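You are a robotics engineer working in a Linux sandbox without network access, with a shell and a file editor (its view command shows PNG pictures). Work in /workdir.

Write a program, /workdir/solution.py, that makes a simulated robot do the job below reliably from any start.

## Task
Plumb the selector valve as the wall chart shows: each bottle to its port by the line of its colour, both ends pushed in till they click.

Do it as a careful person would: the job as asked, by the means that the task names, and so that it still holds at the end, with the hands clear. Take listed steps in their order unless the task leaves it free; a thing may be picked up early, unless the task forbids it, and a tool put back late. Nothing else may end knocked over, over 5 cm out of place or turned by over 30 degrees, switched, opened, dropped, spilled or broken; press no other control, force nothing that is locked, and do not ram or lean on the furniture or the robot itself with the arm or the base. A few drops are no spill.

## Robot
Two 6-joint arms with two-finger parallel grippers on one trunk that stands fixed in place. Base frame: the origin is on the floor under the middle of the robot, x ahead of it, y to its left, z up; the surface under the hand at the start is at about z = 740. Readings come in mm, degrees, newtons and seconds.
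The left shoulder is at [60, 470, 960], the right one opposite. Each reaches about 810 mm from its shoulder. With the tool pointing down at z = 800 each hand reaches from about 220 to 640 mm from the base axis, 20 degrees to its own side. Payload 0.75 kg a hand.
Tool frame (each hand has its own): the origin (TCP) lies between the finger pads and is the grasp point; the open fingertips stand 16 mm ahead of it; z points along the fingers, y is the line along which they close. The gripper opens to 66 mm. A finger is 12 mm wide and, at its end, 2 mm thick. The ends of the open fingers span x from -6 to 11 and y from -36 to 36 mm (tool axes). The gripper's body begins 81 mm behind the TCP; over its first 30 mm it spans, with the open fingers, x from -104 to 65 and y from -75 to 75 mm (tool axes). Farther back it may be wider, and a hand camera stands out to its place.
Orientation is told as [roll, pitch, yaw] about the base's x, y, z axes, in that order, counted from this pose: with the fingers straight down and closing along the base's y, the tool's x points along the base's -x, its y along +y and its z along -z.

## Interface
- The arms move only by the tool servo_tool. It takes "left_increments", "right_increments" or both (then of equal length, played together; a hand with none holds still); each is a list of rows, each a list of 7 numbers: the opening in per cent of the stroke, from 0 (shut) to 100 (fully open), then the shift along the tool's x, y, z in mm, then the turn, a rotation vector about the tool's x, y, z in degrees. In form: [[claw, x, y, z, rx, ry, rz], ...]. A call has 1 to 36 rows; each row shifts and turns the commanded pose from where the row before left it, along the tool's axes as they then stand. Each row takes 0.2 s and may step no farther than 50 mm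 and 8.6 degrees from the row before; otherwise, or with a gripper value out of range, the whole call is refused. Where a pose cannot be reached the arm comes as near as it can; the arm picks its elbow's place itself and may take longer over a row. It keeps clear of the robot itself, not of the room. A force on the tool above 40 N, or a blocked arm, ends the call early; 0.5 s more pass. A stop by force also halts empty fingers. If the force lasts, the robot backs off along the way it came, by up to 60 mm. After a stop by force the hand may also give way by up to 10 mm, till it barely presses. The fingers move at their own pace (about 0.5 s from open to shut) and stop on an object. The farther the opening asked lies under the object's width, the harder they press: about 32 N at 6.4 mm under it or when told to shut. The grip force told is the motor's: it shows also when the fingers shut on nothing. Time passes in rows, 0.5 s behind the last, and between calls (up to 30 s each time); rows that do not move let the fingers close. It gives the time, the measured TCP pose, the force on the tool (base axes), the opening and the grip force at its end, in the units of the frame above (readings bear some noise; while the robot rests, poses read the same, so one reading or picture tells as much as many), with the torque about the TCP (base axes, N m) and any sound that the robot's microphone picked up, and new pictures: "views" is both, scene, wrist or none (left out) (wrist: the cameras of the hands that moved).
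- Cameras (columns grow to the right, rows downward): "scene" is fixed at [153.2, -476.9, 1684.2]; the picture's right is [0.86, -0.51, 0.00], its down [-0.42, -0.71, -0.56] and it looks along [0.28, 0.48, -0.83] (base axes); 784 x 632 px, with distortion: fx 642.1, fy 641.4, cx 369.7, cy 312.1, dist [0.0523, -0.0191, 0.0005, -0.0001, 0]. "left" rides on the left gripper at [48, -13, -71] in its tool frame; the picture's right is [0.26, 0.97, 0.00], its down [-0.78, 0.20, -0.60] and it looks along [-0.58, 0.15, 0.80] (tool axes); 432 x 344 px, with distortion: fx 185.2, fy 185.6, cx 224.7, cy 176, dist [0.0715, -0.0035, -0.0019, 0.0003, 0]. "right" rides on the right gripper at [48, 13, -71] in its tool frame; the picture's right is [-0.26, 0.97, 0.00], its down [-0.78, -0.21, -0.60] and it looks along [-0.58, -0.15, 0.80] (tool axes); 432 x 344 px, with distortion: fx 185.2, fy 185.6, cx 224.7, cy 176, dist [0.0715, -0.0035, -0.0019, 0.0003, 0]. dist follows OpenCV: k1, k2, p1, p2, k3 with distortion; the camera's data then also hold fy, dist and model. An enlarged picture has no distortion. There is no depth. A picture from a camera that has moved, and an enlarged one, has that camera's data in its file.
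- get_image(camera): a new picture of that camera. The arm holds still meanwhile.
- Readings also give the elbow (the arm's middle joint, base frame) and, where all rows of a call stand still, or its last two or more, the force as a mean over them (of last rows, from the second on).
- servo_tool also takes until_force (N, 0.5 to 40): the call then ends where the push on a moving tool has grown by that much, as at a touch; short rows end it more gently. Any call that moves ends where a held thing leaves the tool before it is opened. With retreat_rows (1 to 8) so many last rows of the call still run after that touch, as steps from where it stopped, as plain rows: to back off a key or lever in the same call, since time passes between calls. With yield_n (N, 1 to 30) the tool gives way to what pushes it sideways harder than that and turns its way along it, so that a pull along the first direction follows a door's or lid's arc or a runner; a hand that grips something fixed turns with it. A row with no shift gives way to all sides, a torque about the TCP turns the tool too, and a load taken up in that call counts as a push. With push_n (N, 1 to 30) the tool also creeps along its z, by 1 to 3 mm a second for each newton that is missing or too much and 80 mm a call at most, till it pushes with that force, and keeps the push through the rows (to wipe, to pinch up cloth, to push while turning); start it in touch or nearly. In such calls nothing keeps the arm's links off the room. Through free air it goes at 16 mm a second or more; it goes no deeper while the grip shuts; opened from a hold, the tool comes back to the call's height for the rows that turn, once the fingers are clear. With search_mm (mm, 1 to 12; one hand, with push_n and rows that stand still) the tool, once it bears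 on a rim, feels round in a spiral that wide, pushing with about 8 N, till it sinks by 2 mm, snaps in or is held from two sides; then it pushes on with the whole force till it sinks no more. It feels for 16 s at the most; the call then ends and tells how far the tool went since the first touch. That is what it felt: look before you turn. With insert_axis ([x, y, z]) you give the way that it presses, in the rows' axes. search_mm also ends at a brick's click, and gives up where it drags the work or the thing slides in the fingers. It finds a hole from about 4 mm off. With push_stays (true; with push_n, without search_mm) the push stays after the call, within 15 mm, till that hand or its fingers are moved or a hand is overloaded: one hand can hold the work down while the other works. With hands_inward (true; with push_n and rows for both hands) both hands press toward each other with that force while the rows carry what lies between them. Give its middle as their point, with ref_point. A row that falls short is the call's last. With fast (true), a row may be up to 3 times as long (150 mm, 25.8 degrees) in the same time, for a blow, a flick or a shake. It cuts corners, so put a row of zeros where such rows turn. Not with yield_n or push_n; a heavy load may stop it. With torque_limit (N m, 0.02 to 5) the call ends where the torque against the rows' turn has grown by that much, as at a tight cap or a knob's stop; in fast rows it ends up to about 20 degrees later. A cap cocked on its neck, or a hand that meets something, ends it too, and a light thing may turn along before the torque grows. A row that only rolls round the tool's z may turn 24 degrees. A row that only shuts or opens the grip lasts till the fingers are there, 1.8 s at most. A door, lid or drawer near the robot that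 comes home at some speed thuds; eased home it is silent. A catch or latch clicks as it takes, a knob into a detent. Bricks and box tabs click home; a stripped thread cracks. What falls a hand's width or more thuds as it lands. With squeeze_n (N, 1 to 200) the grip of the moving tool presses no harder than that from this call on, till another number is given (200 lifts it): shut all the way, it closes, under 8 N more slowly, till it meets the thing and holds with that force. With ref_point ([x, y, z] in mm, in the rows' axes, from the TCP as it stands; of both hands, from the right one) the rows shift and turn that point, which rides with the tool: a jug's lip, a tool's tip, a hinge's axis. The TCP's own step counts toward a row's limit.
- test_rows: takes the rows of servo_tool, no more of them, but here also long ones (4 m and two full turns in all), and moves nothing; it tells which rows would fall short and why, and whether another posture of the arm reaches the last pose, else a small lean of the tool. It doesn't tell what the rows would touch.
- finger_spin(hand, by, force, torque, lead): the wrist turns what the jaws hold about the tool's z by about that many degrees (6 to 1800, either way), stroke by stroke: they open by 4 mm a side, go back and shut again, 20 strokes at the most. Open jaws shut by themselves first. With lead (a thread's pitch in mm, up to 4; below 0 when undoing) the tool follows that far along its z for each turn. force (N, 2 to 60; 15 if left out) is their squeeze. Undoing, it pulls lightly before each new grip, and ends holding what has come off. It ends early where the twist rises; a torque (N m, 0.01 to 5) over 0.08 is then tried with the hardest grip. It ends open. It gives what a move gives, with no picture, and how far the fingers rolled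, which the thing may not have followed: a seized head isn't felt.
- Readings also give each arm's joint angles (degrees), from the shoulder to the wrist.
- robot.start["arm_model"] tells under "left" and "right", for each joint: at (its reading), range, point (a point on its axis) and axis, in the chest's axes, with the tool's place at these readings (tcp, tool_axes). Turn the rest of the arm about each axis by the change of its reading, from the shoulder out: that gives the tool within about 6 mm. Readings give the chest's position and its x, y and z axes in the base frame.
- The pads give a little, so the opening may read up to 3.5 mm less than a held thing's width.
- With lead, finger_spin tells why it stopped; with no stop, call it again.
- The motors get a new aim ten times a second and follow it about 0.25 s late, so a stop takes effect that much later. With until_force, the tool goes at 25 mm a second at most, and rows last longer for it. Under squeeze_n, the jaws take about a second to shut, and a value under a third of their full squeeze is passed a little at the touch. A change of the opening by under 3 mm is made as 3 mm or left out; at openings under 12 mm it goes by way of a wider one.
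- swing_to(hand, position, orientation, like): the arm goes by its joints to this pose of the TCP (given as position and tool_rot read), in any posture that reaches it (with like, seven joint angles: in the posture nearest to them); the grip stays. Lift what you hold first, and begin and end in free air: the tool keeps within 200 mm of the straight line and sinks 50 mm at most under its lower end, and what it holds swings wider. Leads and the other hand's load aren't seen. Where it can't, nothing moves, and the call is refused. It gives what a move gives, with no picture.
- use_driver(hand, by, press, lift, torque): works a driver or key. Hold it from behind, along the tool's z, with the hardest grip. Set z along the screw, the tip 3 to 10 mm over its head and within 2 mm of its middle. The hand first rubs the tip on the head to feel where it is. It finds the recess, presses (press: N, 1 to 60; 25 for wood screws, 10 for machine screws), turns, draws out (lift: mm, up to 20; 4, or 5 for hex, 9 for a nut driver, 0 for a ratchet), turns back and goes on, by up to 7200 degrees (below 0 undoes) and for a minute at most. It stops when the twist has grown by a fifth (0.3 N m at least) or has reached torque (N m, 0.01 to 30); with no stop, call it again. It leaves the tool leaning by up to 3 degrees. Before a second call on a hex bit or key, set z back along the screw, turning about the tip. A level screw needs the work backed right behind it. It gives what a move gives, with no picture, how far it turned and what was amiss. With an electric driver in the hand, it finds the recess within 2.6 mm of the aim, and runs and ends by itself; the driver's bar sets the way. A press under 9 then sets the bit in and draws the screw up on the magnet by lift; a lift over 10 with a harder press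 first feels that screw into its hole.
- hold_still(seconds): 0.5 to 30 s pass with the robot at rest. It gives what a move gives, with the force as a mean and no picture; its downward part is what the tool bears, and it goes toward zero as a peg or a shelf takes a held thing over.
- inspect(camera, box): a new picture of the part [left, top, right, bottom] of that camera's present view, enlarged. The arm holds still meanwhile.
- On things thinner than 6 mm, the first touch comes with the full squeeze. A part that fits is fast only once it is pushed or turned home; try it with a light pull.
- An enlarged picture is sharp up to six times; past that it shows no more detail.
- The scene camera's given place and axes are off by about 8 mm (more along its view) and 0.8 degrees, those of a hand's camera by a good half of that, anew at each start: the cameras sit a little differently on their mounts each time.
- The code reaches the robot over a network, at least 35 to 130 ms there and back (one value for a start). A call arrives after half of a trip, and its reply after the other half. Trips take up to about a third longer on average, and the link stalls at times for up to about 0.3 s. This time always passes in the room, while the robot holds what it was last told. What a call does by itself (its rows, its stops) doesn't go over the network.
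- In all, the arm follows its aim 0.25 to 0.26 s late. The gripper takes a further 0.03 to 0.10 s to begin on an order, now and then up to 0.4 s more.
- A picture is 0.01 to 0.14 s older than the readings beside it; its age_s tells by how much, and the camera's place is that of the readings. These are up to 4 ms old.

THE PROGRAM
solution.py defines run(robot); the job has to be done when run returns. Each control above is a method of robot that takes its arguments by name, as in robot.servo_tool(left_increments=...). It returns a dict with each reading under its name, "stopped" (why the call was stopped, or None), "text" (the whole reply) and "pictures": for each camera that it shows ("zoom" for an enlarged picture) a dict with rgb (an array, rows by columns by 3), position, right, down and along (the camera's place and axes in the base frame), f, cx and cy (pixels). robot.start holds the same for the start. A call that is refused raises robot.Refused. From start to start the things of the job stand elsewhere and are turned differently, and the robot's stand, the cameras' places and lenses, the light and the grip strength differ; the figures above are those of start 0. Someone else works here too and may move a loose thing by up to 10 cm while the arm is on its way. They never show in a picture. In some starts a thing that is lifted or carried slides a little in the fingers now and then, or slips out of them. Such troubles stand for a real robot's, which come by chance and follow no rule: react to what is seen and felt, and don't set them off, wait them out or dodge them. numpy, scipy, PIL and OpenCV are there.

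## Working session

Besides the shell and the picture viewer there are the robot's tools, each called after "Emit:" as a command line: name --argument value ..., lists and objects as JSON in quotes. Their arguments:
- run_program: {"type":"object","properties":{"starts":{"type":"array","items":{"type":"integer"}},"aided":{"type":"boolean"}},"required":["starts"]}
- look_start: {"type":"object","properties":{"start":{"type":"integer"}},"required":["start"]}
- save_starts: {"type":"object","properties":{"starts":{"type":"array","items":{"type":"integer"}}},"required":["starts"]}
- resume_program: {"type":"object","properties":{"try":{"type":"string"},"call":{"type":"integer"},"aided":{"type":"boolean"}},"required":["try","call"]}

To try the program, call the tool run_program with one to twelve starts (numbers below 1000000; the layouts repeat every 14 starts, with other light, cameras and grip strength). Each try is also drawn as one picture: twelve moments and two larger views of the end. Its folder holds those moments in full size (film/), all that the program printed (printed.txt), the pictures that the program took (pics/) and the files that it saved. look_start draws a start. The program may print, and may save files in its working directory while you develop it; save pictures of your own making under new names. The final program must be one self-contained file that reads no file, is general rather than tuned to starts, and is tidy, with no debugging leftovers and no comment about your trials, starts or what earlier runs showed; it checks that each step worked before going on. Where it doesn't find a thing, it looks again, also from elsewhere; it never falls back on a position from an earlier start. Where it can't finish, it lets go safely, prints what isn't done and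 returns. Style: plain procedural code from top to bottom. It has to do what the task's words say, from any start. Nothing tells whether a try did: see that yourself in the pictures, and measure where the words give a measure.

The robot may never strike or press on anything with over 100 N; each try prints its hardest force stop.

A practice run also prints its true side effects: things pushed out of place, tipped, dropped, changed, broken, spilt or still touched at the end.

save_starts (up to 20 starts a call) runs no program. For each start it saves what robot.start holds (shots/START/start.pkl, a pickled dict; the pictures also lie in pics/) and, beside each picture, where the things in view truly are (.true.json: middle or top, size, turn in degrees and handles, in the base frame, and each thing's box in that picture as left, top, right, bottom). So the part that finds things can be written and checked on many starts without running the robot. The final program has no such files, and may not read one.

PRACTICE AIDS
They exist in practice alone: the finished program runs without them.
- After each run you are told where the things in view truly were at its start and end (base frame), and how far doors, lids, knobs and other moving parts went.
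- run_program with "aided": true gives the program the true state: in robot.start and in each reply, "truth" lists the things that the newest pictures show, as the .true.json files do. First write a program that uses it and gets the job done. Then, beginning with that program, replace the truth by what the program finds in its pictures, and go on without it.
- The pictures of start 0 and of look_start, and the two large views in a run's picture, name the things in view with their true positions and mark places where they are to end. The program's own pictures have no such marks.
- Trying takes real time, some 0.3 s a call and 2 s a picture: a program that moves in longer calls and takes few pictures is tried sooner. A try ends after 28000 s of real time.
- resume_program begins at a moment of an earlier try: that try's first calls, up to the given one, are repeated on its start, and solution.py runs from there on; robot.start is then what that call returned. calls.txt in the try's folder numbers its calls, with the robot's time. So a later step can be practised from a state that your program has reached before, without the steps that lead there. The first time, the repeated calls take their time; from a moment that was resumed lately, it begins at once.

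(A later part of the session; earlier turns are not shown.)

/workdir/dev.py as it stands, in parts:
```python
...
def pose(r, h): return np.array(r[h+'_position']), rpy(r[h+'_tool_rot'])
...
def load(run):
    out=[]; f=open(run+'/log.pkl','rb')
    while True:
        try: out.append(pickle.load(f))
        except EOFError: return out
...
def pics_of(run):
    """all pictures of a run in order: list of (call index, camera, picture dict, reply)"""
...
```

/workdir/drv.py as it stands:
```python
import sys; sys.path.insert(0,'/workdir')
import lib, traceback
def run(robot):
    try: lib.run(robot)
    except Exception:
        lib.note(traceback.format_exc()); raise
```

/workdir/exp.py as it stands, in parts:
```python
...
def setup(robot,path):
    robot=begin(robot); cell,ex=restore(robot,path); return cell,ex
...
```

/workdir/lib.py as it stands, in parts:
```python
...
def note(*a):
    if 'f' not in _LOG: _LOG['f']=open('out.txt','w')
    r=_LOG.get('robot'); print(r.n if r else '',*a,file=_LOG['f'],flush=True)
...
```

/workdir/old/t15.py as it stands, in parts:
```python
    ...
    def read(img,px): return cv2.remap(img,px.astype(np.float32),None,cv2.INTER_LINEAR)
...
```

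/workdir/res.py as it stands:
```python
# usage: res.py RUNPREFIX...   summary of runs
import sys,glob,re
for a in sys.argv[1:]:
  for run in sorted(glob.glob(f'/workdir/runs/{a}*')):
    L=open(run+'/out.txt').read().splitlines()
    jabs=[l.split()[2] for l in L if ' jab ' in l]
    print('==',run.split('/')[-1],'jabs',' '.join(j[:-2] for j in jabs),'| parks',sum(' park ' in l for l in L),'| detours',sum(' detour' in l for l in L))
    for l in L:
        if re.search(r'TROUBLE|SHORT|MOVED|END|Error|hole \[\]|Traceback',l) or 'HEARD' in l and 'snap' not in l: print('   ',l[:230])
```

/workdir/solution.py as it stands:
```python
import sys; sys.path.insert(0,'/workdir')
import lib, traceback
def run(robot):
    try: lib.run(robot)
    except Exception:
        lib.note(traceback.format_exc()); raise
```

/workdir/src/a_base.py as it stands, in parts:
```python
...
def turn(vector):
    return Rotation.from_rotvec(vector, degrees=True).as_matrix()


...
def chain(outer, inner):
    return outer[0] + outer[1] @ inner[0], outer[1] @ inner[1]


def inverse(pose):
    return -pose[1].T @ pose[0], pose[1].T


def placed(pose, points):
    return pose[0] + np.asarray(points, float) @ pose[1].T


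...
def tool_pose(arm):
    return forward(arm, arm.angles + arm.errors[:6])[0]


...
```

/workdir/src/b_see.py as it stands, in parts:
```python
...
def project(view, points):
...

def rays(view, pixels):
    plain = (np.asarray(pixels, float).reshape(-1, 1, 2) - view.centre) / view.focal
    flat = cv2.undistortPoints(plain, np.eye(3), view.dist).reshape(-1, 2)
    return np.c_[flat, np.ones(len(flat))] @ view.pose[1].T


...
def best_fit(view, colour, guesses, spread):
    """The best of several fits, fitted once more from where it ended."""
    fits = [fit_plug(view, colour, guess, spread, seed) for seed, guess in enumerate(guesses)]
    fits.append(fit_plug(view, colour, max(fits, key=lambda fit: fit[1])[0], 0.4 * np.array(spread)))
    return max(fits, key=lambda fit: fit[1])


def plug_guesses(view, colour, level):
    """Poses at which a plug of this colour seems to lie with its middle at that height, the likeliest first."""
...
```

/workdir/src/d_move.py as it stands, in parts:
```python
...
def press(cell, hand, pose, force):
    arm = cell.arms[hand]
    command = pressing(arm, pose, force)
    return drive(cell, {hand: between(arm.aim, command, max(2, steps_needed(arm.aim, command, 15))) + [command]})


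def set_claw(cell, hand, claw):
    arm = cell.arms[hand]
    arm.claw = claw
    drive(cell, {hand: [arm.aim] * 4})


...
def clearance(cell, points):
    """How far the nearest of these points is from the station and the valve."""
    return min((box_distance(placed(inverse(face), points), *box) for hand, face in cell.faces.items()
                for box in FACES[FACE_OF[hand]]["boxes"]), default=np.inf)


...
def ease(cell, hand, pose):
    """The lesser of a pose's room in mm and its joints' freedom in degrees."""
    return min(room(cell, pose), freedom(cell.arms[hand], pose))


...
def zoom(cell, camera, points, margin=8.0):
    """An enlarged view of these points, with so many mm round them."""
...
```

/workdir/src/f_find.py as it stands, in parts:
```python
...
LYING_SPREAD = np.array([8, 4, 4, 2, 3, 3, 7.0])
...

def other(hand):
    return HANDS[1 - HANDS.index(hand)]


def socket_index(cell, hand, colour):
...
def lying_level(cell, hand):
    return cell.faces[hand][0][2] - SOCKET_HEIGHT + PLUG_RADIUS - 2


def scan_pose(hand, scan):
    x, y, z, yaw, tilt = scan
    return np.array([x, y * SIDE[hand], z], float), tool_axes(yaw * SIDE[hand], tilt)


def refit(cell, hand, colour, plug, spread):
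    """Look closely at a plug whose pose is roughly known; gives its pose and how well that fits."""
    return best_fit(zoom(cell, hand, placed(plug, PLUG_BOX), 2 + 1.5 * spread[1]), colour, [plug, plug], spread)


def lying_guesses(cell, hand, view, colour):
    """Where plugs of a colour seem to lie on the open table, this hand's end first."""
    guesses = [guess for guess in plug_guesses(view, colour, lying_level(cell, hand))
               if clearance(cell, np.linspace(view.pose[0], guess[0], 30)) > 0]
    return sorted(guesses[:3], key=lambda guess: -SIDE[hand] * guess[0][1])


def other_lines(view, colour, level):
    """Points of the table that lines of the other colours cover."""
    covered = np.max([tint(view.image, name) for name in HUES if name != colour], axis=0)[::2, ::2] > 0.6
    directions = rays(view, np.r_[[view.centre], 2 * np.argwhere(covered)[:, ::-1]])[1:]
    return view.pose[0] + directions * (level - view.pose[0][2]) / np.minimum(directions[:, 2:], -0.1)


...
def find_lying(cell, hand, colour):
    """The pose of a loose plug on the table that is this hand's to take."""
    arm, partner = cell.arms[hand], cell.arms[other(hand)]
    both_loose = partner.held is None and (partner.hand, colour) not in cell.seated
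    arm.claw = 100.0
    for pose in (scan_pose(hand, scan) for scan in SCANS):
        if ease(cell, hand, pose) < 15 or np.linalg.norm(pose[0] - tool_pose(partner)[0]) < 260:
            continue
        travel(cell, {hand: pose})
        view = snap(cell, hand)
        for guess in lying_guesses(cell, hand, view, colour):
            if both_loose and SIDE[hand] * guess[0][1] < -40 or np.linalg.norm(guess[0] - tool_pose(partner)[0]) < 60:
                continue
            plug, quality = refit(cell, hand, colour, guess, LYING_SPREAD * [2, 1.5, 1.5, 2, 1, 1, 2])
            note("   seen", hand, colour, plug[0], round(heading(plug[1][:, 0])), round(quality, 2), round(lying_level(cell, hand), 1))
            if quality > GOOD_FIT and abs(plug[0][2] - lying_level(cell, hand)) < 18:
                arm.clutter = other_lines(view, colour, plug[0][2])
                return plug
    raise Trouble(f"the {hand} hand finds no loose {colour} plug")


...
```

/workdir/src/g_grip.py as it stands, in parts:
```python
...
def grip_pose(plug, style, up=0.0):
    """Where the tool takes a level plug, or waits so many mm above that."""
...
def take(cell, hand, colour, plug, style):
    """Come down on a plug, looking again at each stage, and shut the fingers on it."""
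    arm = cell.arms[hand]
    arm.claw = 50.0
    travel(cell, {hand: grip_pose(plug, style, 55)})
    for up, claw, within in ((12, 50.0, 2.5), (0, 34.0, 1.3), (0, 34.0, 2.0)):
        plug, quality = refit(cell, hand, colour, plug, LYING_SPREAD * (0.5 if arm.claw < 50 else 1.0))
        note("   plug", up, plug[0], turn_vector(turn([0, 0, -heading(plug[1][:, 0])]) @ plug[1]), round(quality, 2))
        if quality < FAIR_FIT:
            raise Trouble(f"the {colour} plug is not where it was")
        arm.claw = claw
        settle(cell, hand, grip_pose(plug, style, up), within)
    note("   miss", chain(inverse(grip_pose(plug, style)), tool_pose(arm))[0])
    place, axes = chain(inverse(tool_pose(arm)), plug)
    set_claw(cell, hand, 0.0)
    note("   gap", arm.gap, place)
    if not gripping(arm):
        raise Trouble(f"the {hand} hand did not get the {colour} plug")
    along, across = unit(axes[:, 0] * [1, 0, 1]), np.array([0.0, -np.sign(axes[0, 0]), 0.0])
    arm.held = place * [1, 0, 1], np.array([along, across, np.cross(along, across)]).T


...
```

```bash
cd /workdir && python - <<'EOF'
import re
p='src/f_find.py'; s=open(p).read()
old=s[s.index('def lying_guesses'):s.index('def other_lines')]
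new='''def lying_guesses(cell, hand, view, colour):
    """Where plugs of a colour seem to lie in full view on the open table close by, this hand's end first."""
    guesses = [guess for guess in plug_guesses(view, colour, lying_level(cell, hand))
               if in_view(view, placed(guess, [[-36, 0, 0], [36, 0, 0]])) and np.linalg.norm(guess[0] - view.pose[0]) < 480
               and clearance(cell, np.linspace(view.pose[0], guess[0], 30)) > 0]
    return sorted(guesses[:3], key=lambda guess: -SIDE[hand] * guess[0][1])


'''
s=s.replace(old,new)
old='''            plug, quality = refit(cell, hand, colour, guess, LYING_SPREAD * [2, 1.5, 1.5, 2, 1, 1, 2])
'''
new='''            both_ways = [guess, guess, (guess[0], turn([0, 0, 180]) @ guess[1])]
            closer = zoom(cell, hand, placed(guess, PLUG_BOX), 11)
            plug, quality = best_fit(closer, colour, both_ways, LYING_SPREAD * [2, 1.5, 1.5, 2, 1, 1, 2])
'''
assert old in s; s=s.replace(old,new); open(p,'w').write(s)
p='src/b_see.py'; s=open(p).read()
s=s.replace('''def rays(view, pixels):''','''def in_view(view, points):
    pixels = project(view, points)
    return np.all((pixels > 0) & (pixels < view.image.shape[1::-1]))


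def rays(view, pixels):''')
open(p,'w').write(s)
EOF
cp drv.py solution.py; python -c "import lib"
```

```text
(no output)
```

Emit:
run_program --starts '[9,10,11,12,13,16]'

```text
start 9: the program ran to its end; ended at 568 s after 466 calls; force stops 0; side effects: none; picture: runs/031_start9/film.png
truly, at the start (base frame, mm): green line middle [221.0, -35.0, 743.0]; green connector middle [200.0, 205.0, 747.0], turned 1.0 degrees; green connector middle [242.0, -275.0, 747.0], turned -3.0 degrees; red line middle [276.0, -46.0, 743.0]; red connector middle [265.0, 194.0, 747.0], turned -10.0 degrees; red connector middle [287.0, -287.0, 747.0], turned -3.0 degrees; purple line middle [311.0, -31.0, 743.0]; purple connector middle [296.0, 209.0, 747.0], turned -4.0 degrees; purple connector middle [326.0, -271.0, 747.0], turned -1.0 degrees; yellow line middle [359.0, -10.0, 743.0]; yellow connector middle [359.0, 231.0, 747.0], turned -9.0 degrees; yellow connector middle [359.0, -251.0, 747.0], turned -8.0 degrees; blue line middle [422.0, -60.0, 743.0]; blue connector middle [452.0, 179.0, 747.0], turned -13.0 degrees; blue connector middle [392.0, -299.0, 747.0], turned -14.0 degrees; bottle station middle [568.0, 145.0, 826.0], turned -79.0 degrees
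truly, at the end (base frame, mm): green line middle [384.0, -17.0, 762.0]; green connector middle [505.0, 133.0, 780.0], turned -37.0 degrees; green connector middle [460.0, -194.0, 780.0], turned -139.0 degrees; red line middle [393.0, 63.0, 762.0]; red connector middle [484.0, 230.0, 780.0], turned -2.0 degrees; red connector middle [489.0, -114.0, 780.0], turned -124.0 degrees; purple line middle [382.0, -39.0, 758.0]; purple connector middle [524.0, 34.0, 780.0], turned -76.0 degrees; purple connector middle [474.0, -154.0, 780.0], turned -114.0 degrees; yellow line middle [387.0, 56.0, 757.0]; yellow connector middle [495.0, 182.0, 780.0], turned -25.0 degrees; yellow connector middle [504.0, -73.0, 780.0], turned -114.0 degrees; blue line middle [382.0, -62.0, 756.0]; blue connector middle [514.0, 83.0, 780.0], turned 26.0 degrees; blue connector middle [445.0, -235.0, 780.0], turned -166.0 degrees; selector valve middle [535.0, -176.0, 797.0], turned -110.0 degrees
all five lines are plugged in at both ends

start 10: the program ran to its end; ended at 665 s after 539 calls; force stops 0; side effects: none; picture: runs/031_start10/film.png
truly, at the start (base frame, mm): green line middle [222.0, -102.0, 743.0]; green connector middle [220.0, 139.0, 747.0], turned -4.0 degrees; green connector middle [224.0, -342.0, 747.0], turned -8.0 degrees; red line middle [274.0, -87.0, 743.0]; red connector middle [285.0, 153.0, 747.0], turned -15.0 degrees; red connector middle [263.0, -328.0, 747.0], turned -8.0 degrees; purple line middle [329.0, -42.0, 743.0]; purple connector middle [329.0, 199.0, 747.0], turned -7.0 degrees; purple connector middle [330.0, -283.0, 747.0], turned -5.0 degrees; yellow line middle [359.0, -60.0, 743.0]; yellow connector middle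 [359.0, 181.0, 747.0], turned -9.0 degrees; yellow connector middle [359.0, -301.0, 747.0], turned -8.0 degrees; blue line middle [391.0, -107.0, 743.0]; blue connector middle [394.0, 134.0, 747.0], turned -6.0 degrees; blue connector middle [388.0, -347.0, 747.0], turned -8.0 degrees; selector valve middle [552.0, -235.0, 797.0], turned -112.0 degrees
truly, at the end (base frame, mm): green line middle [398.0, -93.0, 762.0]; green connector middle [510.0, 61.0, 780.0], turned -61.0 degrees; green connector middle [489.0, -262.0, 780.0], turned -144.0 degrees; red line middle [401.0, -19.0, 762.0]; red connector middle [472.0, 154.0, 780.0], turned -23.0 degrees; red connector middle [523.0, -183.0, 780.0], turned -154.0 degrees; purple line middle [408.0, -115.0, 759.0]; purple connector middle [547.0, -31.0, 780.0], turned -68.0 degrees; purple connector middle [506.0, -222.0, 780.0], turned -128.0 degrees; yellow line middle [404.0, -30.0, 758.0]; yellow connector middle [491.0, 108.0, 780.0], turned -51.0 degrees; yellow connector middle [540.0, -143.0, 780.0], turned -124.0 degrees; blue line middle [399.0, -134.0, 756.0]; blue connector middle [528.0, 15.0, 779.0], turned -65.0 degrees; blue connector middle [472.0, -301.0, 780.0], turned -169.0 degrees; selector valve middle [565.0, -247.0, 797.0], turned -113.0 degrees
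all five lines are plugged in at both ends

start 11: the program ran to its end; ended at 604 s after 465 calls; force stops 0; side effects: none; picture: runs/031_start11/film.png
truly, at the start (base frame, mm): green line middle [311.0, -94.0, 743.0]; green connector middle [295.0, 146.0, 747.0], turned 0.0 degrees; green connector middle [328.0, -334.0, 747.0], turned -4.0 degrees; red line middle [375.0, -71.0, 743.0]; red connector middle [372.0, 170.0, 747.0], turned -12.0 degrees; red connector middle [378.0, -312.0, 747.0], turned -5.0 degrees; purple line middle [419.0, -87.0, 743.0]; purple connector middle [415.0, 154.0, 747.0], turned -6.0 degrees; purple connector middle [423.0, -328.0, 747.0], turned -4.0 degrees; yellow line middle [454.0, -11.0, 743.0]; yellow connector middle [443.0, 230.0, 747.0], turned -4.0 degrees; yellow connector middle [466.0, -251.0, 747.0], turned -3.0 degrees; blue line middle [495.0, -104.0, 743.0]; blue connector middle [489.0, 137.0, 747.0], turned -4.0 degrees; blue connector middle [502.0, -345.0, 747.0], turned -5.0 degrees; selector valve middle [612.0, -220.0, 797.0], turned -87.0 degrees
truly, at the end (base frame, mm): green line middle [460.0, -106.0, 763.0]; green connector middle [563.0, 59.0, 779.0], turned -77.0 degrees; green connector middle [551.0, -267.0, 780.0], turned -46.0 degrees; red line middle [459.0, -14.0, 759.0]; red connector middle [549.0, 158.0, 779.0], turned 4.0 degrees; red connector middle [546.0, -181.0, 780.0], turned -84.0 degrees; purple line middle [445.0, -144.0, 757.0]; purple connector middle [576.0, -40.0, 779.0], turned -81.0 degrees; purple connector middle [549.0, -224.0, 780.0], turned -85.0 degrees; yellow line middle [459.0, -48.0, 756.0]; yellow connector middle [556.0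, 108.0, 780.0], turned -78.0 degrees; yellow connector middle [544.0, -138.0, 780.0], turned -77.0 degrees; blue line middle [464.0, -147.0, 758.0]; blue connector middle [570.0, 9.0, 779.0], turned -78.0 degrees; blue connector middle [553.0, -309.0, 780.0], turned 96.0 degrees; selector valve middle [613.0, -220.0, 797.0], turned -87.0 degrees
all five lines are plugged in at both ends

start 12: the program ran to its end; ended at 625 s after 465 calls; force stops 0; side effects: none; picture: runs/031_start12/film.png
truly, at the start (base frame, mm): green line middle [270.0, 68.0, 743.0]; green connector middle [249.0, 308.0, 747.0], turned 1.0 degrees; green connector middle [291.0, -171.0, 747.0], turned -3.0 degrees; red line middle [326.0, 54.0, 743.0]; red connector middle [313.0, 295.0, 747.0], turned -10.0 degrees; red connector middle [339.0, -186.0, 747.0], turned -2.0 degrees; purple line middle [367.0, 107.0, 743.0]; purple connector middle [354.0, 347.0, 747.0], turned -4.0 degrees; purple connector middle [379.0, -134.0, 747.0], turned -2.0 degrees; yellow line middle [407.0, 73.0, 743.0]; yellow connector middle [405.0, 314.0, 747.0], turned -6.0 degrees; yellow connector middle [409.0, -168.0, 747.0], turned -6.0 degrees; blue line middle [454.0, 138.0, 743.0]; blue connector middle [475.0, 377.0, 747.0], turned -11.0 degrees; blue connector middle [432.0, -102.0, 747.0], turned -12.0 degrees; selector valve middle [573.0, -75.0, 797.0], turned -90.0 degrees
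truly, at the end (base frame, mm): green line middle [424.0, 50.0, 764.0]; green connector middle [525.0, 221.0, 781.0], turned 128.0 degrees; green connector middle [510.0, -118.0, 780.0], turned -99.0 degrees; red line middle [418.0, 140.0, 763.0]; red connector middle [503.0, 318.0, 780.0], turned -77.0 degrees; red connector middle [510.0, -32.0, 779.0], turned -102.0 degrees; purple line middle [411.0, 29.0, 757.0]; purple connector middle [547.0, 123.0, 780.0], turned -25.0 degrees; purple connector middle [510.0, -75.0, 780.0], turned -114.0 degrees; yellow line middle [401.0, 132.0, 756.0]; yellow connector middle [513.0, 269.0, 780.0], turned -26.0 degrees; yellow connector middle [510.0, 11.0, 780.0], turned -91.0 degrees; blue line middle [428.0, 9.0, 757.0]; blue connector middle [536.0, 172.0, 780.0], turned 12.0 degrees; blue connector middle [510.0, -161.0, 780.0], turned -110.0 degrees; bottle station middle [588.0, 235.0, 826.0], turned -77.0 degrees
all five lines are plugged in at both ends

start 13: the program ran to its end; ended at 566 s after 446 calls; force stops 0; side effects: none; picture: runs/031_start13/film.png
truly, at the start (base frame, mm): green line middle [236.0, 53.0, 743.0]; green connector middle [223.0, 293.0, 747.0], turned -1.0 degrees; green connector middle [248.0, -188.0, 747.0], turned -5.0 degrees; red line middle [284.0, 49.0, 743.0]; red connector middle [285.0, 290.0, 747.0], turned -13.0 degrees; red connector middle [282.0, -192.0, 747.0], turned -6.0 degrees; purple line middle [326.0, 17.0, 743.0]; purple connector middle [329.0, 257.0, 747.0], turned -8.0 degrees; purple connector middle [324.0, -224.0, 747.0], turned -5.0 degrees; yellow line middle [359.0, 40.0, 743.0]; yellow connector middle [359.0,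 281.0, 747.0], turned -9.0 degrees; yellow connector middle [359.0, -201.0, 747.0], turned -8.0 degrees; blue line middle [398.0, 42.0, 743.0]; blue connector middle [398.0, 283.0, 747.0], turned -5.0 degrees; blue connector middle [398.0, -199.0, 747.0], turned -7.0 degrees; bottle station middle [492.0, 179.0, 826.0], turned -93.0 degrees
truly, at the end (base frame, mm): green line middle [350.0, 33.0, 763.0]; green connector middle [428.0, 182.0, 780.0], turned -96.0 degrees; green connector middle [469.0, -134.0, 780.0], turned 75.0 degrees; red line middle [373.0, 119.0, 770.0]; red connector middle [433.0, 282.0, 780.0], turned 94.0 degrees; red connector middle [497.0, -53.0, 780.0], turned -109.0 degrees; purple line middle [336.0, 0.0, 757.0]; purple connector middle [423.0, 83.0, 780.0], turned -75.0 degrees; purple connector middle [483.0, -94.0, 780.0], turned -131.0 degrees; yellow line middle [361.0, 106.0, 760.0]; yellow connector middle [430.0, 232.0, 780.0], turned -67.0 degrees; yellow connector middle [511.0, -13.0, 780.0], turned -108.0 degrees; blue line middle [341.0, -13.0, 756.0]; blue connector middle [425.0, 133.0, 780.0], turned 6.0 degrees; blue connector middle [455.0, -175.0, 780.0], turned -139.0 degrees; bottle station middle [492.0, 179.0, 826.0], turned -93.0 degrees
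all five lines are plugged in at both ends

start 16: the program ran to its end; ended at 934 s after 690 calls; force stops 0; side effects: none; picture: runs/031_start16/film.png
truly, at the start (base frame, mm): green line middle [216.0, 63.0, 743.0]; green connector middle [230.0, 304.0, 747.0], turned -8.0 degrees; green connector middle [202.0, -177.0, 747.0], turned -11.0 degrees; red line middle [276.0, 81.0, 743.0]; red connector middle [267.0, 322.0, 747.0], turned -10.0 degrees; red connector middle [285.0, -160.0, 747.0], turned -3.0 degrees; purple line middle [385.0, 40.0, 743.0]; purple connector middle [325.0, 260.0, 747.0], turned -15.0 degrees; purple connector middle [438.0, -186.0, 747.0], turned -12.0 degrees; yellow line middle [412.0, 102.0, 743.0]; yellow connector middle [364.0, 338.0, 747.0], turned 0.0 degrees; yellow connector middle [461.0, -133.0, 747.0], turned 5.0 degrees; blue line middle [382.0, 53.0, 744.0]; blue connector middle [437.0, 270.0, 747.0], turned -170.0 degrees; blue connector middle [345.0, -165.0, 747.0], turned -20.0 degrees; selector valve middle [581.0, -67.0, 797.0], turned -87.0 degrees
truly, at the end (base frame, mm): green line middle [335.0, 97.0, 752.0]; green connector middle [523.0, 218.0, 781.0], turned -136.0 degrees; red line middle [435.0, 148.0, 765.0]; red connector middle [526.0, 318.0, 780.0], turned 97.0 degrees; red connector middle [516.0, -28.0, 780.0], turned -87.0 degrees; purple line middle [402.0, 26.0, 757.0]; purple connector middle [522.0, 118.0, 780.0], turned 5.0 degrees; purple connector middle [517.0, -71.0, 780.0], turned -9.0 degrees; yellow line middle [427.0, 119.0, 757.0]; yellow connector middle [525.0, 268.0, 780.0], turned 77.0 degrees; yellow connector middle [513.0, 15.0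, 780.0], turned -84.0 degrees; blue line middle [432.0, 16.0, 759.0]; blue connector middle [523.0, 168.0, 780.0], turned -76.0 degrees; blue connector middle [523.0, -156.0, 780.0], turned 125.0 degrees; rotor plate middle [385.0, -515.0, 744.0], turned -90.0 degrees; bottle station middle [588.0, 217.0, 826.0], turned -91.0 degrees
a move ended early: stopped in row 3 (right hand): the held thing left the tool; the commanded pose is now the measured one
a move ended early: stopped in row 3 (right hand): the held thing left the tool; the commanded pose is now the measured one
the right hand finds no loose green plug
the right hand finds no loose green plug
the right hand finds no loose green plug
the right hand finds no loose green plug
the right hand finds no loose green plug
the right hand finds no loose green plug
the right hand finds no loose green plug
the right hand finds no loose green plug
the right hand finds no loose green plug
the right hand finds no loose green plug
the right hand finds no loose green plug
the right hand finds no loose green plug
the right hand finds no loose green plug
the right hand finds no loose green plug
not done: green at the valve
```

```bash
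cd /workdir && python res.py 031 | cut -c1-200 | uniq | head -60; grep -n "green" runs/031_start16/out.txt | head -5; awk '$1>=370 && $1<=520' runs/031_start16/out.txt | cut -c1-180
```

```text
== 031_start10 jabs 9 9 10 9 10 9 10 9 10 9 10 9 9 10 11 9 10 9 9 9 9 | parks 2 | detours 0
    118    FACE MOVED [ 518.02 -204.31  786.57]
    191    FACE MOVED [ 526.28 -208.67  786.57]
    539 END []
== 031_start11 jabs 9 10 9 9 9 9 9 9 9 9 9 | parks 1 | detours 0
    465 END []
== 031_start12 jabs 9 9 9 9 9 10 9 9 9 9 10 9 | parks 1 | detours 0
    465 END []
== 031_start13 jabs 9 9 9 9 10 9 9 9 9 9 9 | parks 1 | detours 0
    190    FACE MOVED [506.37 -99.9  790.39]
    446 END []
== 031_start16 jabs 9 9 9 9 9 9 9 9 9 | parks 1 | detours 0
    387    SHORT stopped in row 3 (right hand): the held thing left the tool; the commanded pose is now the measured one
    387 TROUBLE pick_up a move ended early: stopped in row 3 (right hand): the held thing left the tool; the commanded pose is now the measured one
    408    SHORT stopped in row 3 (right hand): the held thing left the tool; the commanded pose is now the measured one
    408 TROUBLE pick_up a move ended early: stopped in row 3 (right hand): the held thing left the tool; the commanded pose is now the measured one
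    428 TROUBLE pick_up the right hand finds no loose green plug
    445 TROUBLE pick_up the right hand finds no loose green plug
    483 TROUBLE pick_up the right hand finds no loose green plug
    497 TROUBLE pick_up the right hand finds no loose green plug
    511 TROUBLE pick_up the right hand finds no loose green plug
    525 TROUBLE pick_up the right hand finds no loose green plug
    556 TROUBLE pick_up the right hand finds no loose green plug
    570 TROUBLE pick_up the right hand finds no loose green plug
    584 TROUBLE pick_up the right hand finds no loose green plug
    598 TROUBLE pick_up the right hand finds no loose green plug
    629 TROUBLE pick_up the right hand finds no loose green plug
    643 TROUBLE pick_up the right hand finds no loose green plug
    657 TROUBLE pick_up the right hand finds no loose green plug
    671 TROUBLE pick_up the right hand finds no loose green plug
    690 END ['green at the valve']
== 031_start9 jabs 9 9 9 9 9 9 9 9 9 9 | parks 2 | detours 0
    466 END []
1:4 {'red': 2, 'green': 4, 'yellow': 1, 'blue': 5, 'purple': 3}
4:45 ahead {'red': array([261., 290.]), 'yellow': array([357., 465.]), 'green': array([227., 211.]), 'blue': array([437., 349.]), 'purple': array([319., 441.])}
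205:342 green pick left
206:345    seen left green [202.6  349.85 697.32] 116 1.0 755.0
207:348    seen left green [227.77 299.74 755.16] 86 1.7 755.0
370    plug 0 [304.5  319.24 752.4 ] [-0.36 -0.27 -0.  ] 1.66
370    miss [-0.34  0.07  0.07]
371    gap 12.2 [ 1.33 -0.07 13.67]
371 green pick right
374    seen right green [ 207.66 -147.15  754.17] -98 1.7 762.5
374    style (30, -10, -10) -3.2
374    style (5, -32, 0) 17.6
376    plug 12 [ 207.61 -144.76  754.53] [ 1.82  1.32 -0.02] 1.78
378    plug 0 [ 207.66 -144.09  754.8 ] [ 1.64  1.34 -0.02] 1.78
385    plug 0 [ 207.74 -143.92  755.01] [ 1.47  1.6  -0.02] 1.76
385    miss [ 0.88 -0.05 -0.85]
386    gap 12.2 [ 2.13 -0.11 16.7 ]
387    SHORT stopped in row 3 (right hand): the held thing left the tool; the commanded pose is now the measured one
387 TROUBLE pick_up a move ended early: stopped in row 3 (right hand): the held thing left the tool; the commanded pose is now the measured one
392 green pick right
395    seen right green [ 204.11 -147.42  754.74] -99 1.72 762.5
395    style (30, -10, -10) -5.4
395    style (5, -32, 0) 13.9
397    plug 12 [ 203.66 -145.09  754.47] [ 2.08  1.29 -0.02] 1.78
399    plug 0 [ 203.6  -144.18  754.65] [ 1.26  1.21 -0.01] 1.77
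406    plug 0 [ 203.47 -143.8   754.61] [ 1.51  1.49 -0.02] 1.76
406    miss [-0.73  1.   -1.26]
407    gap 11.5 [ 3.77 -1.14 17.1 ]
408    SHORT stopped in row 3 (right hand): the held thing left the tool; the commanded pose is now the measured one
408 TROUBLE pick_up a move ended early: stopped in row 3 (right hand): the held thing left the tool; the commanded pose is now the measured one
413 green pick right
428 TROUBLE pick_up the right hand finds no loose green plug
430 green pick right
445 TROUBLE pick_up the right hand finds no loose green plug
449    held left [ 0.81 -0.28 14.07] [  -0.28 -151.08    1.55] 1.67 12.2
449 green insert left
449    lean -0.0 51
450    lean -0.0 51
451    face left [(3, array([-0.34, -0.37, -0.25]), 0.0), None]
452    held left [ 0.85  0.16 14.17] [  -1.33 -150.91    1.95] 1.58 12.2
452    lean -0.0 24
455    held left [ 0.62 -0.03 13.95] [  -0.97 -151.01    2.35] 1.63 12.2
456    hole [(0.97, array([ 0.19, -0.74]))]
459    push 0.0 [0.26 0.09 1.84] [-3.21  0.8   4.17]
460    push 2.0 [-0.14  0.24  0.05] [-2.35  1.1   6.46]
461    push 3.5 [ 0.03  0.1  -1.68] [-4.86  0.4  10.61]
462    HEARD snap
462    jab 9.0 [-0.13  0.3  -7.9 ] [0.89 0.6  3.78]
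468    face left [(3, array([ 0.22, -0.57, -0.37]), -0.0), None]
469    standing left green [-0.31  0.41 -1.26] 1.7
471 green pick right
483 TROUBLE pick_up the right hand finds no loose green plug
485 green pick right
497 TROUBLE pick_up the right hand finds no loose green plug
499 green pick right
511 TROUBLE pick_up the right hand finds no loose green plug
513 green pick right
```

View /workdir/runs/031_start16/film.png

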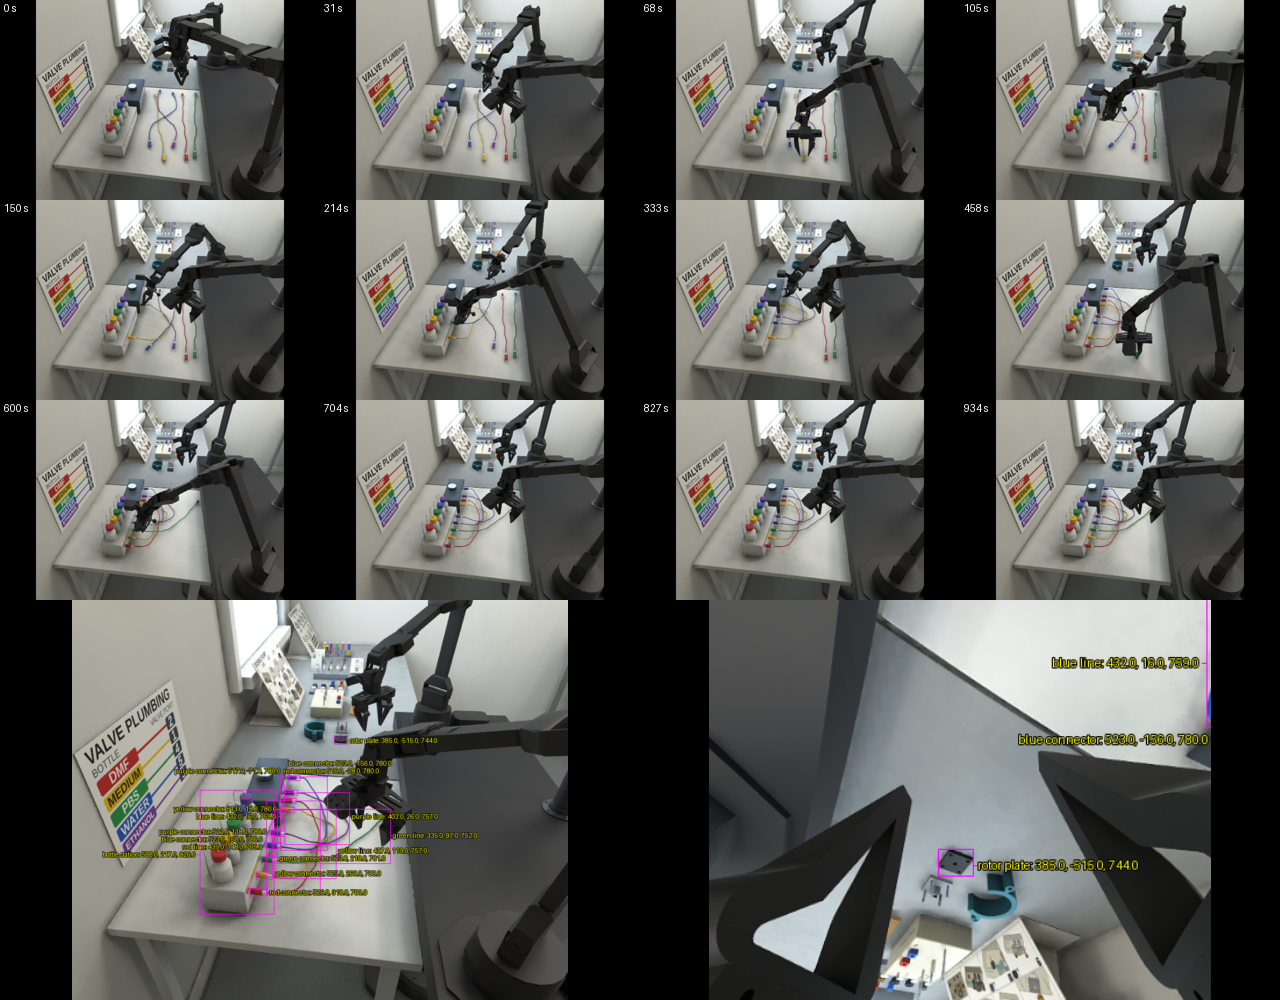

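```bash
cd /workdir && cat pk.py; python - <<'EOF'
from lib import *
run='runs/031_start16'
print([(i,cam) for i,cam,p,r in pics_of(run) if 370<i<500])
EOF
```

```text
# usage: pk.py RUN COLS WIDTH call...   montage of the pictures taken by those calls
import sys,subprocess,glob,os
sys.path.insert(0,'/workdir')
from dev import pics_of
run=glob.glob(f'/workdir/runs/{sys.argv[1]}*')[0]
P={}
for i,cam,p,r in pics_of(run): P.setdefault(i,[]).append(p['file'])
files=[]
for a in sys.argv[4:]:
    lo,hi=(a.split('-')+[a])[:2] if '-' in a else (a,a)
    for i in range(int(lo),int(hi)+1):
        files+=P.get(i,[])
print([os.path.basename(f) for f in files])
if os.path.exists('/workdir/view/m.png'): os.remove('/workdir/view/m.png')
subprocess.run(['python3','/workdir/mont.py',sys.argv[2],sys.argv[3],*files])
[(373, 'right'), (374, 'zoom'), (376, 'zoom'), (378, 'zoom'), (385, 'zoom'), (394, 'right'), (395, 'zoom'), (397, 'zoom'), (399, 'zoom'), (406, 'zoom'), (418, 'right'), (420, 'right'), (422, 'right'), (424, 'right'), (426, 'right'), (428, 'right'), (435, 'right'), (437, 'right'), (439, 'right'), (441, 'right'), (443, 'right'), (445, 'right'), (449, 'zoom'), (451, 'zoom'), (452, 'zoom'), (455, 'zoom'), (456, 'zoom'), (468, 'zoom'), (469, 'zoom'), (473, 'right'), (475, 'right'), (477, 'right'), (479, 'right'), (481, 'right'), (483, 'right'), (487, 'right'), (489, 'right'), (491, 'right'), (493, 'right'), (495, 'right'), (497, 'right')]
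```

```bash
cd /workdir && python pk.py 031_start16 4 400 373 385 418 420 426 428 435 437 443 473 475 481
```

```text
['416_right.png', '429_zoom.png', '464_right.png', '466_right.png', '472_right.png', '474_right.png', '481_right.png', '484_right.png', '490_right.png', '521_right.png', '523_right.png', '530_right.png']
```

View /workdir/view/m.png

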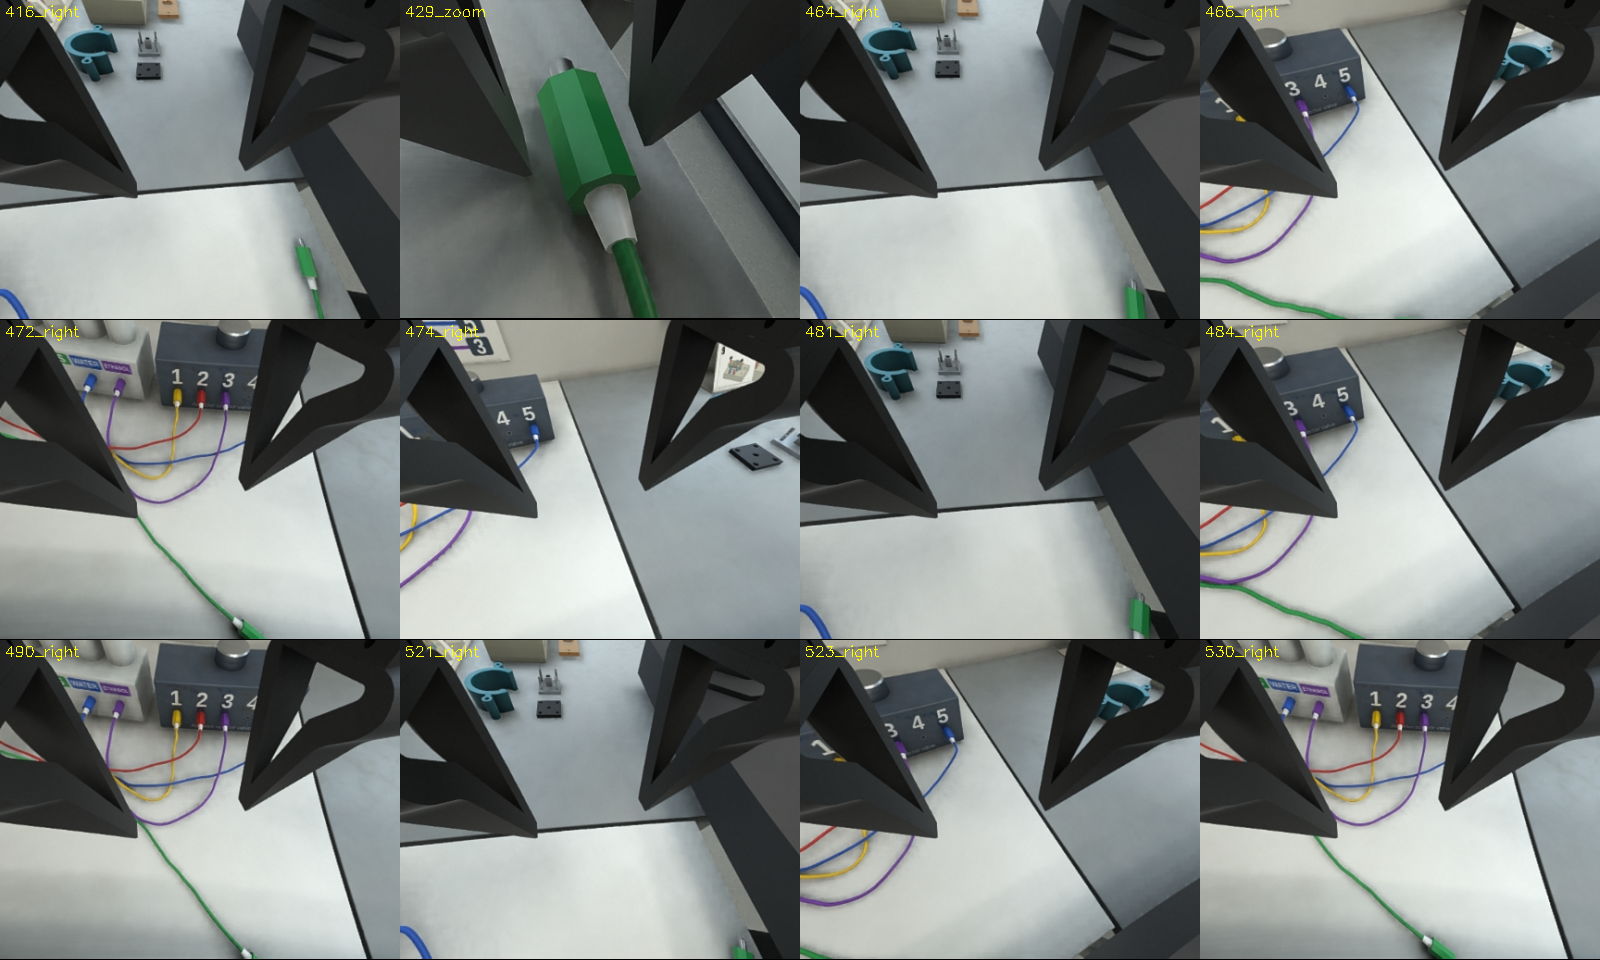

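```bash
cd /workdir && ls runs/031_start16/*.pkl runs/031_start13/ck_ready* runs/031_start10/ck_* && cat > cover.py <<'EOF'
from lib import *
import sys
d,st,extra,n=pickle.load(open(glob.glob('runs/031_start13/ck_ready*')[0],'rb'))
cell=SimpleNamespace(robot=None,**d)
hand='right'; arm=cell.arms[hand]; arm.errors*=0
im=cv2.imread('runs/031_start16/pics/466_right.png')
dark=(im.max(2)<75).astype(np.uint8); dark=cv2.morphologyEx(dark,cv2.MORPH_OPEN,np.ones((9,9)))
H,W=dark.shape; s=W/400
mask=np.zeros((H,W),np.uint8)
for poly in ([(0,50),(40,20),(145,200),(60,190),(0,215)],[(238,172),(240,100),(275,0),(400,0),(400,100),(330,110)]):
    cv2.fillPoly(mask,[np.int32(np.array(poly)*s)],1)
mask=cv2.dilate(mask,np.ones((13,13))); mask[:8]=mask[-8:]=1; mask[:,:8]=mask[:,-8:]=1
X,Y=np.meshgrid(np.arange(190,561,10),np.arange(-120,421,10),indexing='ij')
P=np.stack([X,-Y,0*X+750.],-1)
def cover(scan):
    pose=scan_pose(hand,scan); v=SimpleNamespace(**vars(cell.lenses[hand])); v.pose=chain(pose,arm.mount)
    ok=np.ones(X.shape,bool)
    for off in ((0,0),(36,0),(-36,0),(0,36),(0,-36),(25,25),(-25,25),(25,-25),(-25,-25)):
        Q=P+[*off,0]; px=project(v,Q); z=(Q-v.pose[0])@v.pose[1][:,2]
        i=np.clip(px[...,1],0,H-1).astype(int); j=np.clip(px[...,0],0,W-1).astype(int)
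        ok&=(mask[i,j]==0)&(z>50)
    dist=np.linalg.norm(P-v.pose[0],axis=-1)
    return ok&(dist<400)&((v.pose[0][2]-750)/dist>0.55)
def show(scans):
    C=np.array([cover(s) for s in scans])
    for i in range(X.shape[0]-1,-1,-2):
        print(X[i,0],''.join(str(C[:,i,j].argmax()) if C[:,i,j].any() else '.' for j in range(X.shape[1])),' ',''.join(str(C[:,i,j].sum()) for j in range(X.shape[1])))
    print([round(float(ease(cell,hand,scan_pose(hand,s)))) for s in scans],[round(float(ease(cell,'left',scan_pose('left',s)))) for s in scans])
if __name__=='__main__':
    print('y from -120 to 420 (own side positive)'); show(SCANS)
EOF
python cover.py
```

```text
runs/031_start10/ck_blue_121.pkl
runs/031_start10/ck_green_521.pkl
runs/031_start10/ck_purple_332.pkl
runs/031_start10/ck_ready_45.pkl
runs/031_start10/ck_red_410.pkl
runs/031_start10/ck_yellow_246.pkl
runs/031_start13/ck_ready_42.pkl
runs/031_start16/ck_blue_197.pkl
runs/031_start16/ck_blue_544.pkl
runs/031_start16/ck_blue_617.pkl
runs/031_start16/ck_green_527.pkl
runs/031_start16/ck_green_600.pkl
runs/031_start16/ck_green_673.pkl
runs/031_start16/ck_purple_270.pkl
runs/031_start16/ck_purple_544.pkl
runs/031_start16/ck_purple_617.pkl
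runs/031_start16/ck_ready_45.pkl
runs/031_start16/ck_red_342.pkl
runs/031_start16/ck_red_544.pkl
runs/031_start16/ck_red_617.pkl
runs/031_start16/ck_yellow_123.pkl
runs/031_start16/ck_yellow_544.pkl
runs/031_start16/ck_yellow_617.pkl
runs/031_start16/log.pkl
y from -120 to 420 (own side positive)
560 ........444444441111111111111115555555555..222220000222   0000000011111111222221222222222111111111100111112222111
540 ..44444444111111111111111111111111111333333300000000002   0011111111222222233333333322222222333222222233222222221
520 4444444111111111111111111111111111111111000000000000000   1111111222222333333333222222221223333333333333433322222
500 4444444411111111111111111111111111111111000000000000000   1111111122233333333332222211111122233333444333223333322
480 44444444111111111111115......11111111111100000000000000   1111111122223333333332100000012222223333344442222333333
460 4444444411111111144444.......31111111111113000000000000   1111111122223333322211000000012222223333332332222233333
440 44444........444444444........3111111111113300000000000   1111100000000222211111000000001222233333332232222222333
420 444..........4444444444.......1111111111133333000000000   1110000000000111111111100000001111123333322211222233333
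400 44............4444444444.....21111111111555333330000000   1100000000000011111111110000012211222222111211112233333
380 ..............44444444444....11111111111222222220000000   0000000000000011111111111000022222333333222211223333333
360 ..............444444444444..111111111112222222222000000   0000000000000011111111111100122222333332222211122333333
340 ...............4444444444441111111111112222222220000000   0000000000000001111111111111122223333332222111223333333
320 ...............4444444444411000000000000222220000000000   0000000000000001111111111121233334444443222112333333333
300 ...............4444444444411000000000000000000000000000   0000000000000001111111111122333344444433333333332222233
280 ...............4444444441111000000000000000000000000000   0000000000000001111111112222433334444433432222222222211
260 ...............4444444411111000000000000000000000000000   0000000000000001111111122222443333222222222222222222111
240 ...............44444......110000000000000003333333.0000   0000000000000001111100000011222222333222222111111101111
220 ...........................000.111111333333333333....00   0000000000000000000000000001110222222111111111111000011
200 ................................3333333333333333......0   0000000000000000000000000000000011111111111111110000001
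[55, 53, 59, 58, 30, 64] [59, 53, 53, 57, 30, 63]
```

```bash
cd /workdir && cat > cover2.py <<'EOF'
from cover import *
C={}
for scan in product((260,300,340,380,420),(20,80,140,200,260,320),(920,960),(-30,0,30,60,90),(-30,-15,0,15)):
    pose=scan_pose(hand,scan)
    if scan[0]>340 and scan[2]<950: continue
    if min(ease(cell,h,scan_pose(h,scan)) for h in HANDS)<30: continue
    C[scan]=cover(scan)
pickle.dump(C,open('cover.pkl','wb')); print(len(C))
EOF
time python cover2.py; cat > cover3.py <<'EOF'
from cover import *
C=pickle.load(open('cover.pkl','rb'))
W0=((X>=200)&(X<=510)&(Y>=100)&(Y<=380))*np.where(X>450,0.4,1.0)
W1=((X>=190)&(X<=560)&(Y>=-60)&(Y<=400))*1.0
best=sorted(C,key=lambda s:-(C[s]*W0).sum())
for s in best[:8]: print(s,round((C[s]*W0).sum()/W0.sum(),2))
ch=[];cov=np.zeros(X.shape,bool)
for k in range(6):
    Wk=W0+0.02*W1 if k<3 else W1+3*W0
    s=max((s for s in C if s[1]>=(200 if k==0 else 140 if k<3 else 0)),key=lambda s:((C[s]&~cov)*Wk).sum()+0.02*(C[s]*Wk).sum()); ch.append(s); cov|=C[s]
    print(s,round((cov*W0).sum()/W0.sum(),3),round((cov*W1).sum()/W1.sum(),3))
show(ch)
EOF
python cover3.py
```

```text
785
(300, 140, 960, 60, -30) 0.75
(260, 140, 960, 60, -30) 0.74
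(340, 140, 960, 90, -30) 0.72
(340, 140, 960, 60, -30) 0.7
(300, 140, 960, 90, -30) 0.68
(300, 140, 920, 60, -30) 0.68
(260, 140, 960, 30, -30) 0.68
(260, 260, 960, 0, -30) 0.68
(260, 260, 960, 0, -30) 0.68 0.42
(340, 260, 960, 90, -30) 0.964 0.61
(260, 200, 920, -30, -15) 1.0 0.8
(340, 20, 960, 60, -30) 1.0 0.921
(420, 140, 960, 90, -30) 1.0 0.957
(300, 80, 920, 0, -15) 1.0 0.993
560 .......5555555333333333333333354444444444444444444.....   0000000111111122222222222222221111111111111111111100000
540 ...555555333333333333333333333322224444444444444444....   0001111112222222222222222222222333311111111111111110000
520 .555555533333333333333222222222220000000021111111111111   0111111122222222222222333333333335444433323322222221111
500 .555555553333333322222222200000000000000000000001111111   0111111112222222233333333344444444554444334444442222111
480 ..55555555553322222222200000000000000000000000000000111   0011111111112233333333344444444444455443332333333333111
460 ..55555555452222222220000000000000000000000000000000000   0011111111212223333334444444444444445433333333333333322
440 ..55555555222222222200000000000000000000000000000000000   0011111111333332222344444444444443333332223333333333322
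420 ..55555522222222222200000000000000000000000000000000000   0011111123333322221133344444444433343332222222333333322
400 ..55555222222222222200000000000000000000000000000000000   0011111233222222222233445544444343344333222222233333322
380 ...5552222222222222200000000000000000000000000000000000   0001111122222222222233455555555444444433222222233333222
360 .....22222222222222000000000000000000000000000000000111   0000011222222222222334555554445544444444222222223333111
340 ......2222222222222000000000000022222222200000000001111   0000001222222222222344555555554533333333222222233331111
320 ......4222222222222000000000111111111122000000000011111   0000001222222223333444555555444444444433333232233311111
300 .....44432222222222000001111111111111111110000000001111   0000011123333333333344554444444333444444334433333221111
280 3333333333222222233111111111111111111111100000000001111   1111122222333333322334443333333323333443344444332221111
260 3333333333322222333111111111111111111111100000000000111   1111122222233333111233332222222222333343344444422222111
240 3333333333333233331111111111111111111111000000000000111   1111111221111211112333222222222222333333444443332222111
220 3333333333333333311111111111111111111111000000000000011   1111111111111111122332222222222221233333443222332222211
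200 .333333333333333311111111111111111112220000000000000011   0111111111111111122111111112222221332222211111111222211
[34, 57, 48, 41, 53, 41] [34, 56, 47, 41, 41, 41]
real	0m3.272s
user	0m3.394s
sys	0m0.032s
```

```bash
cd /workdir && python - <<'EOF'
from cover import *
show(((300,160,950,60,-30),(260,260,950,0,-30),(340,260,950,90,-30),(260,180,920,-30,-15),(340,20,960,60,-30),(420,140,960,90,-30),(300,80,920,0,-15),(340,-60,960,0,-20)))
EOF
```

```text
560 77777776666666444444444444444465555555555555555555.....   1111111222222233332222222222221111111111111111111100000
540 777666666444444444444444444443333550000000055555555....   1112222223333333333332222222233332222222222111111110000
520 7666666644444444444433333333310000000000000000222222...   1222222233333333333344443333345555444433333333222221000
500 7666666664444443333333331000000000000000000000011112222   1222222223333334444444435655555555665555445555433332111
480 7766666666663333333333000000000000000000000000001111112   1122222222224444444443555555555555566444443444443333221
460 ..66666666333333333331100000000000000000000000000111111   0011111112433334444434455555555555545544444444444333322
440 ..66666633333333333331111100000000000000000000000011111   0011111123444443333334444455555554334443334454444433322
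420 ..66663333333333333331111111000000000000000000000000111   0011112223444433332123344444555544344443333334444444322
400 ..66633333333333333331111111111000000000000000000000011   0011122234333333333323445544444454444444333333444444422
380 ...6333333333333333311111111111111000000000000000000011   0001221123333333333333355555555444554444333333344444322
360 ...3333333333333333311111111111111100000000000000000002   0001111233333333333333455544555544455544333333334443221
340 ....333333333333333511111111111113330000000000000000000   0000111233333333333243555555566543334443233333344442222
320 .....33333333333334411111111122222200000000000000000000   0000012333333334443344555555545544455544433343344422222
300 .....55333333333344111112222222222000000000000000000000   0000011344444444433454554444445433555555444444444322222
280 4444444433333334444422222222200000000000000000000000000   1111123344444443333345443333344544444554455544443332222
260 4444444443333344444222000000000000000000000000000000000   1111133334444433222344443333333344444454455554433332222
240 4444444444434400000000000000000000000000001000000000002   1112222332232233333555333333333344444444554554333333221
220 4444444444444400000000000000000000000022111111000000002   1111112222222233334554333333333333444433432222333333221
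200 .444444444444400000000000000000000003331111111100000022   0111111111111133334333322223333343332221111111122333311
[61, 36, 56, 47, 41, 53, 41, -90] [61, 35, 55, 46, 41, 41, 41, -90]
```

```bash
cd /workdir && python - <<'EOF'
p='src/f_find.py'; s=open(p).read()
old=s[s.index('SCANS = '):s.index('\n\n\ndef other(')]
new='''SCANS = ((300, 160, 950, 60, -30), (260, 260, 950, 0, -30), (340, 260, 950, 90, -30), (260, 180, 920, -30, -15),
         (340, 20, 960, 60, -30), (420, 140, 960, 90, -30), (300, 80, 920, 0, -15))       # x, y outwards, z, heading outwards, tilt'''
s=s.replace(old,new); open(p,'w').write(s)
p='src/g_grip.py'; s=open(p).read()
old='''    note("   miss", chain(inverse(grip_pose(plug, style)), tool_pose(arm))[0])
'''
new='''    if abs(style[1]) > 20:              # the lower finger rises as it closes, so the hand follows it down
        set_claw(cell, hand, 25.0)
        press(cell, hand, grip_pose(plug, style, -3), -3 * UP)
    note("   miss", chain(inverse(grip_pose(plug, style)), tool_pose(arm))[0])
'''
assert old in s; s=s.replace(old,new); open(p,'w').write(s)
EOF
cat > mkrs.sh <<'EOF'
#!/bin/bash
# usage: mkrs.sh CKPATH 'python statements using cell, order'
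cat > /workdir/solution.py <<EOT
import sys; sys.path.insert(0,'/workdir')
import traceback
from exp import *
def run(robot):
    cell,ex=setup(robot,'/workdir/$1'); order=ex['order']
    try:
$(echo "$2" | sed 's/^/        /')
    except Exception:
        note(traceback.format_exc())
EOT
EOF
chmod +x mkrs.sh; ./mkrs.sh runs/031_start16/ck_red_342.pkl 'plumb(cell,"green")'; cat solution.py
```

```text
import sys; sys.path.insert(0,'/workdir')
import traceback
from exp import *
def run(robot):
    cell,ex=setup(robot,'/workdir/runs/031_start16/ck_red_342.pkl'); order=ex['order']
    try:
        plumb(cell,"green")
    except Exception:
        note(traceback.format_exc())
```

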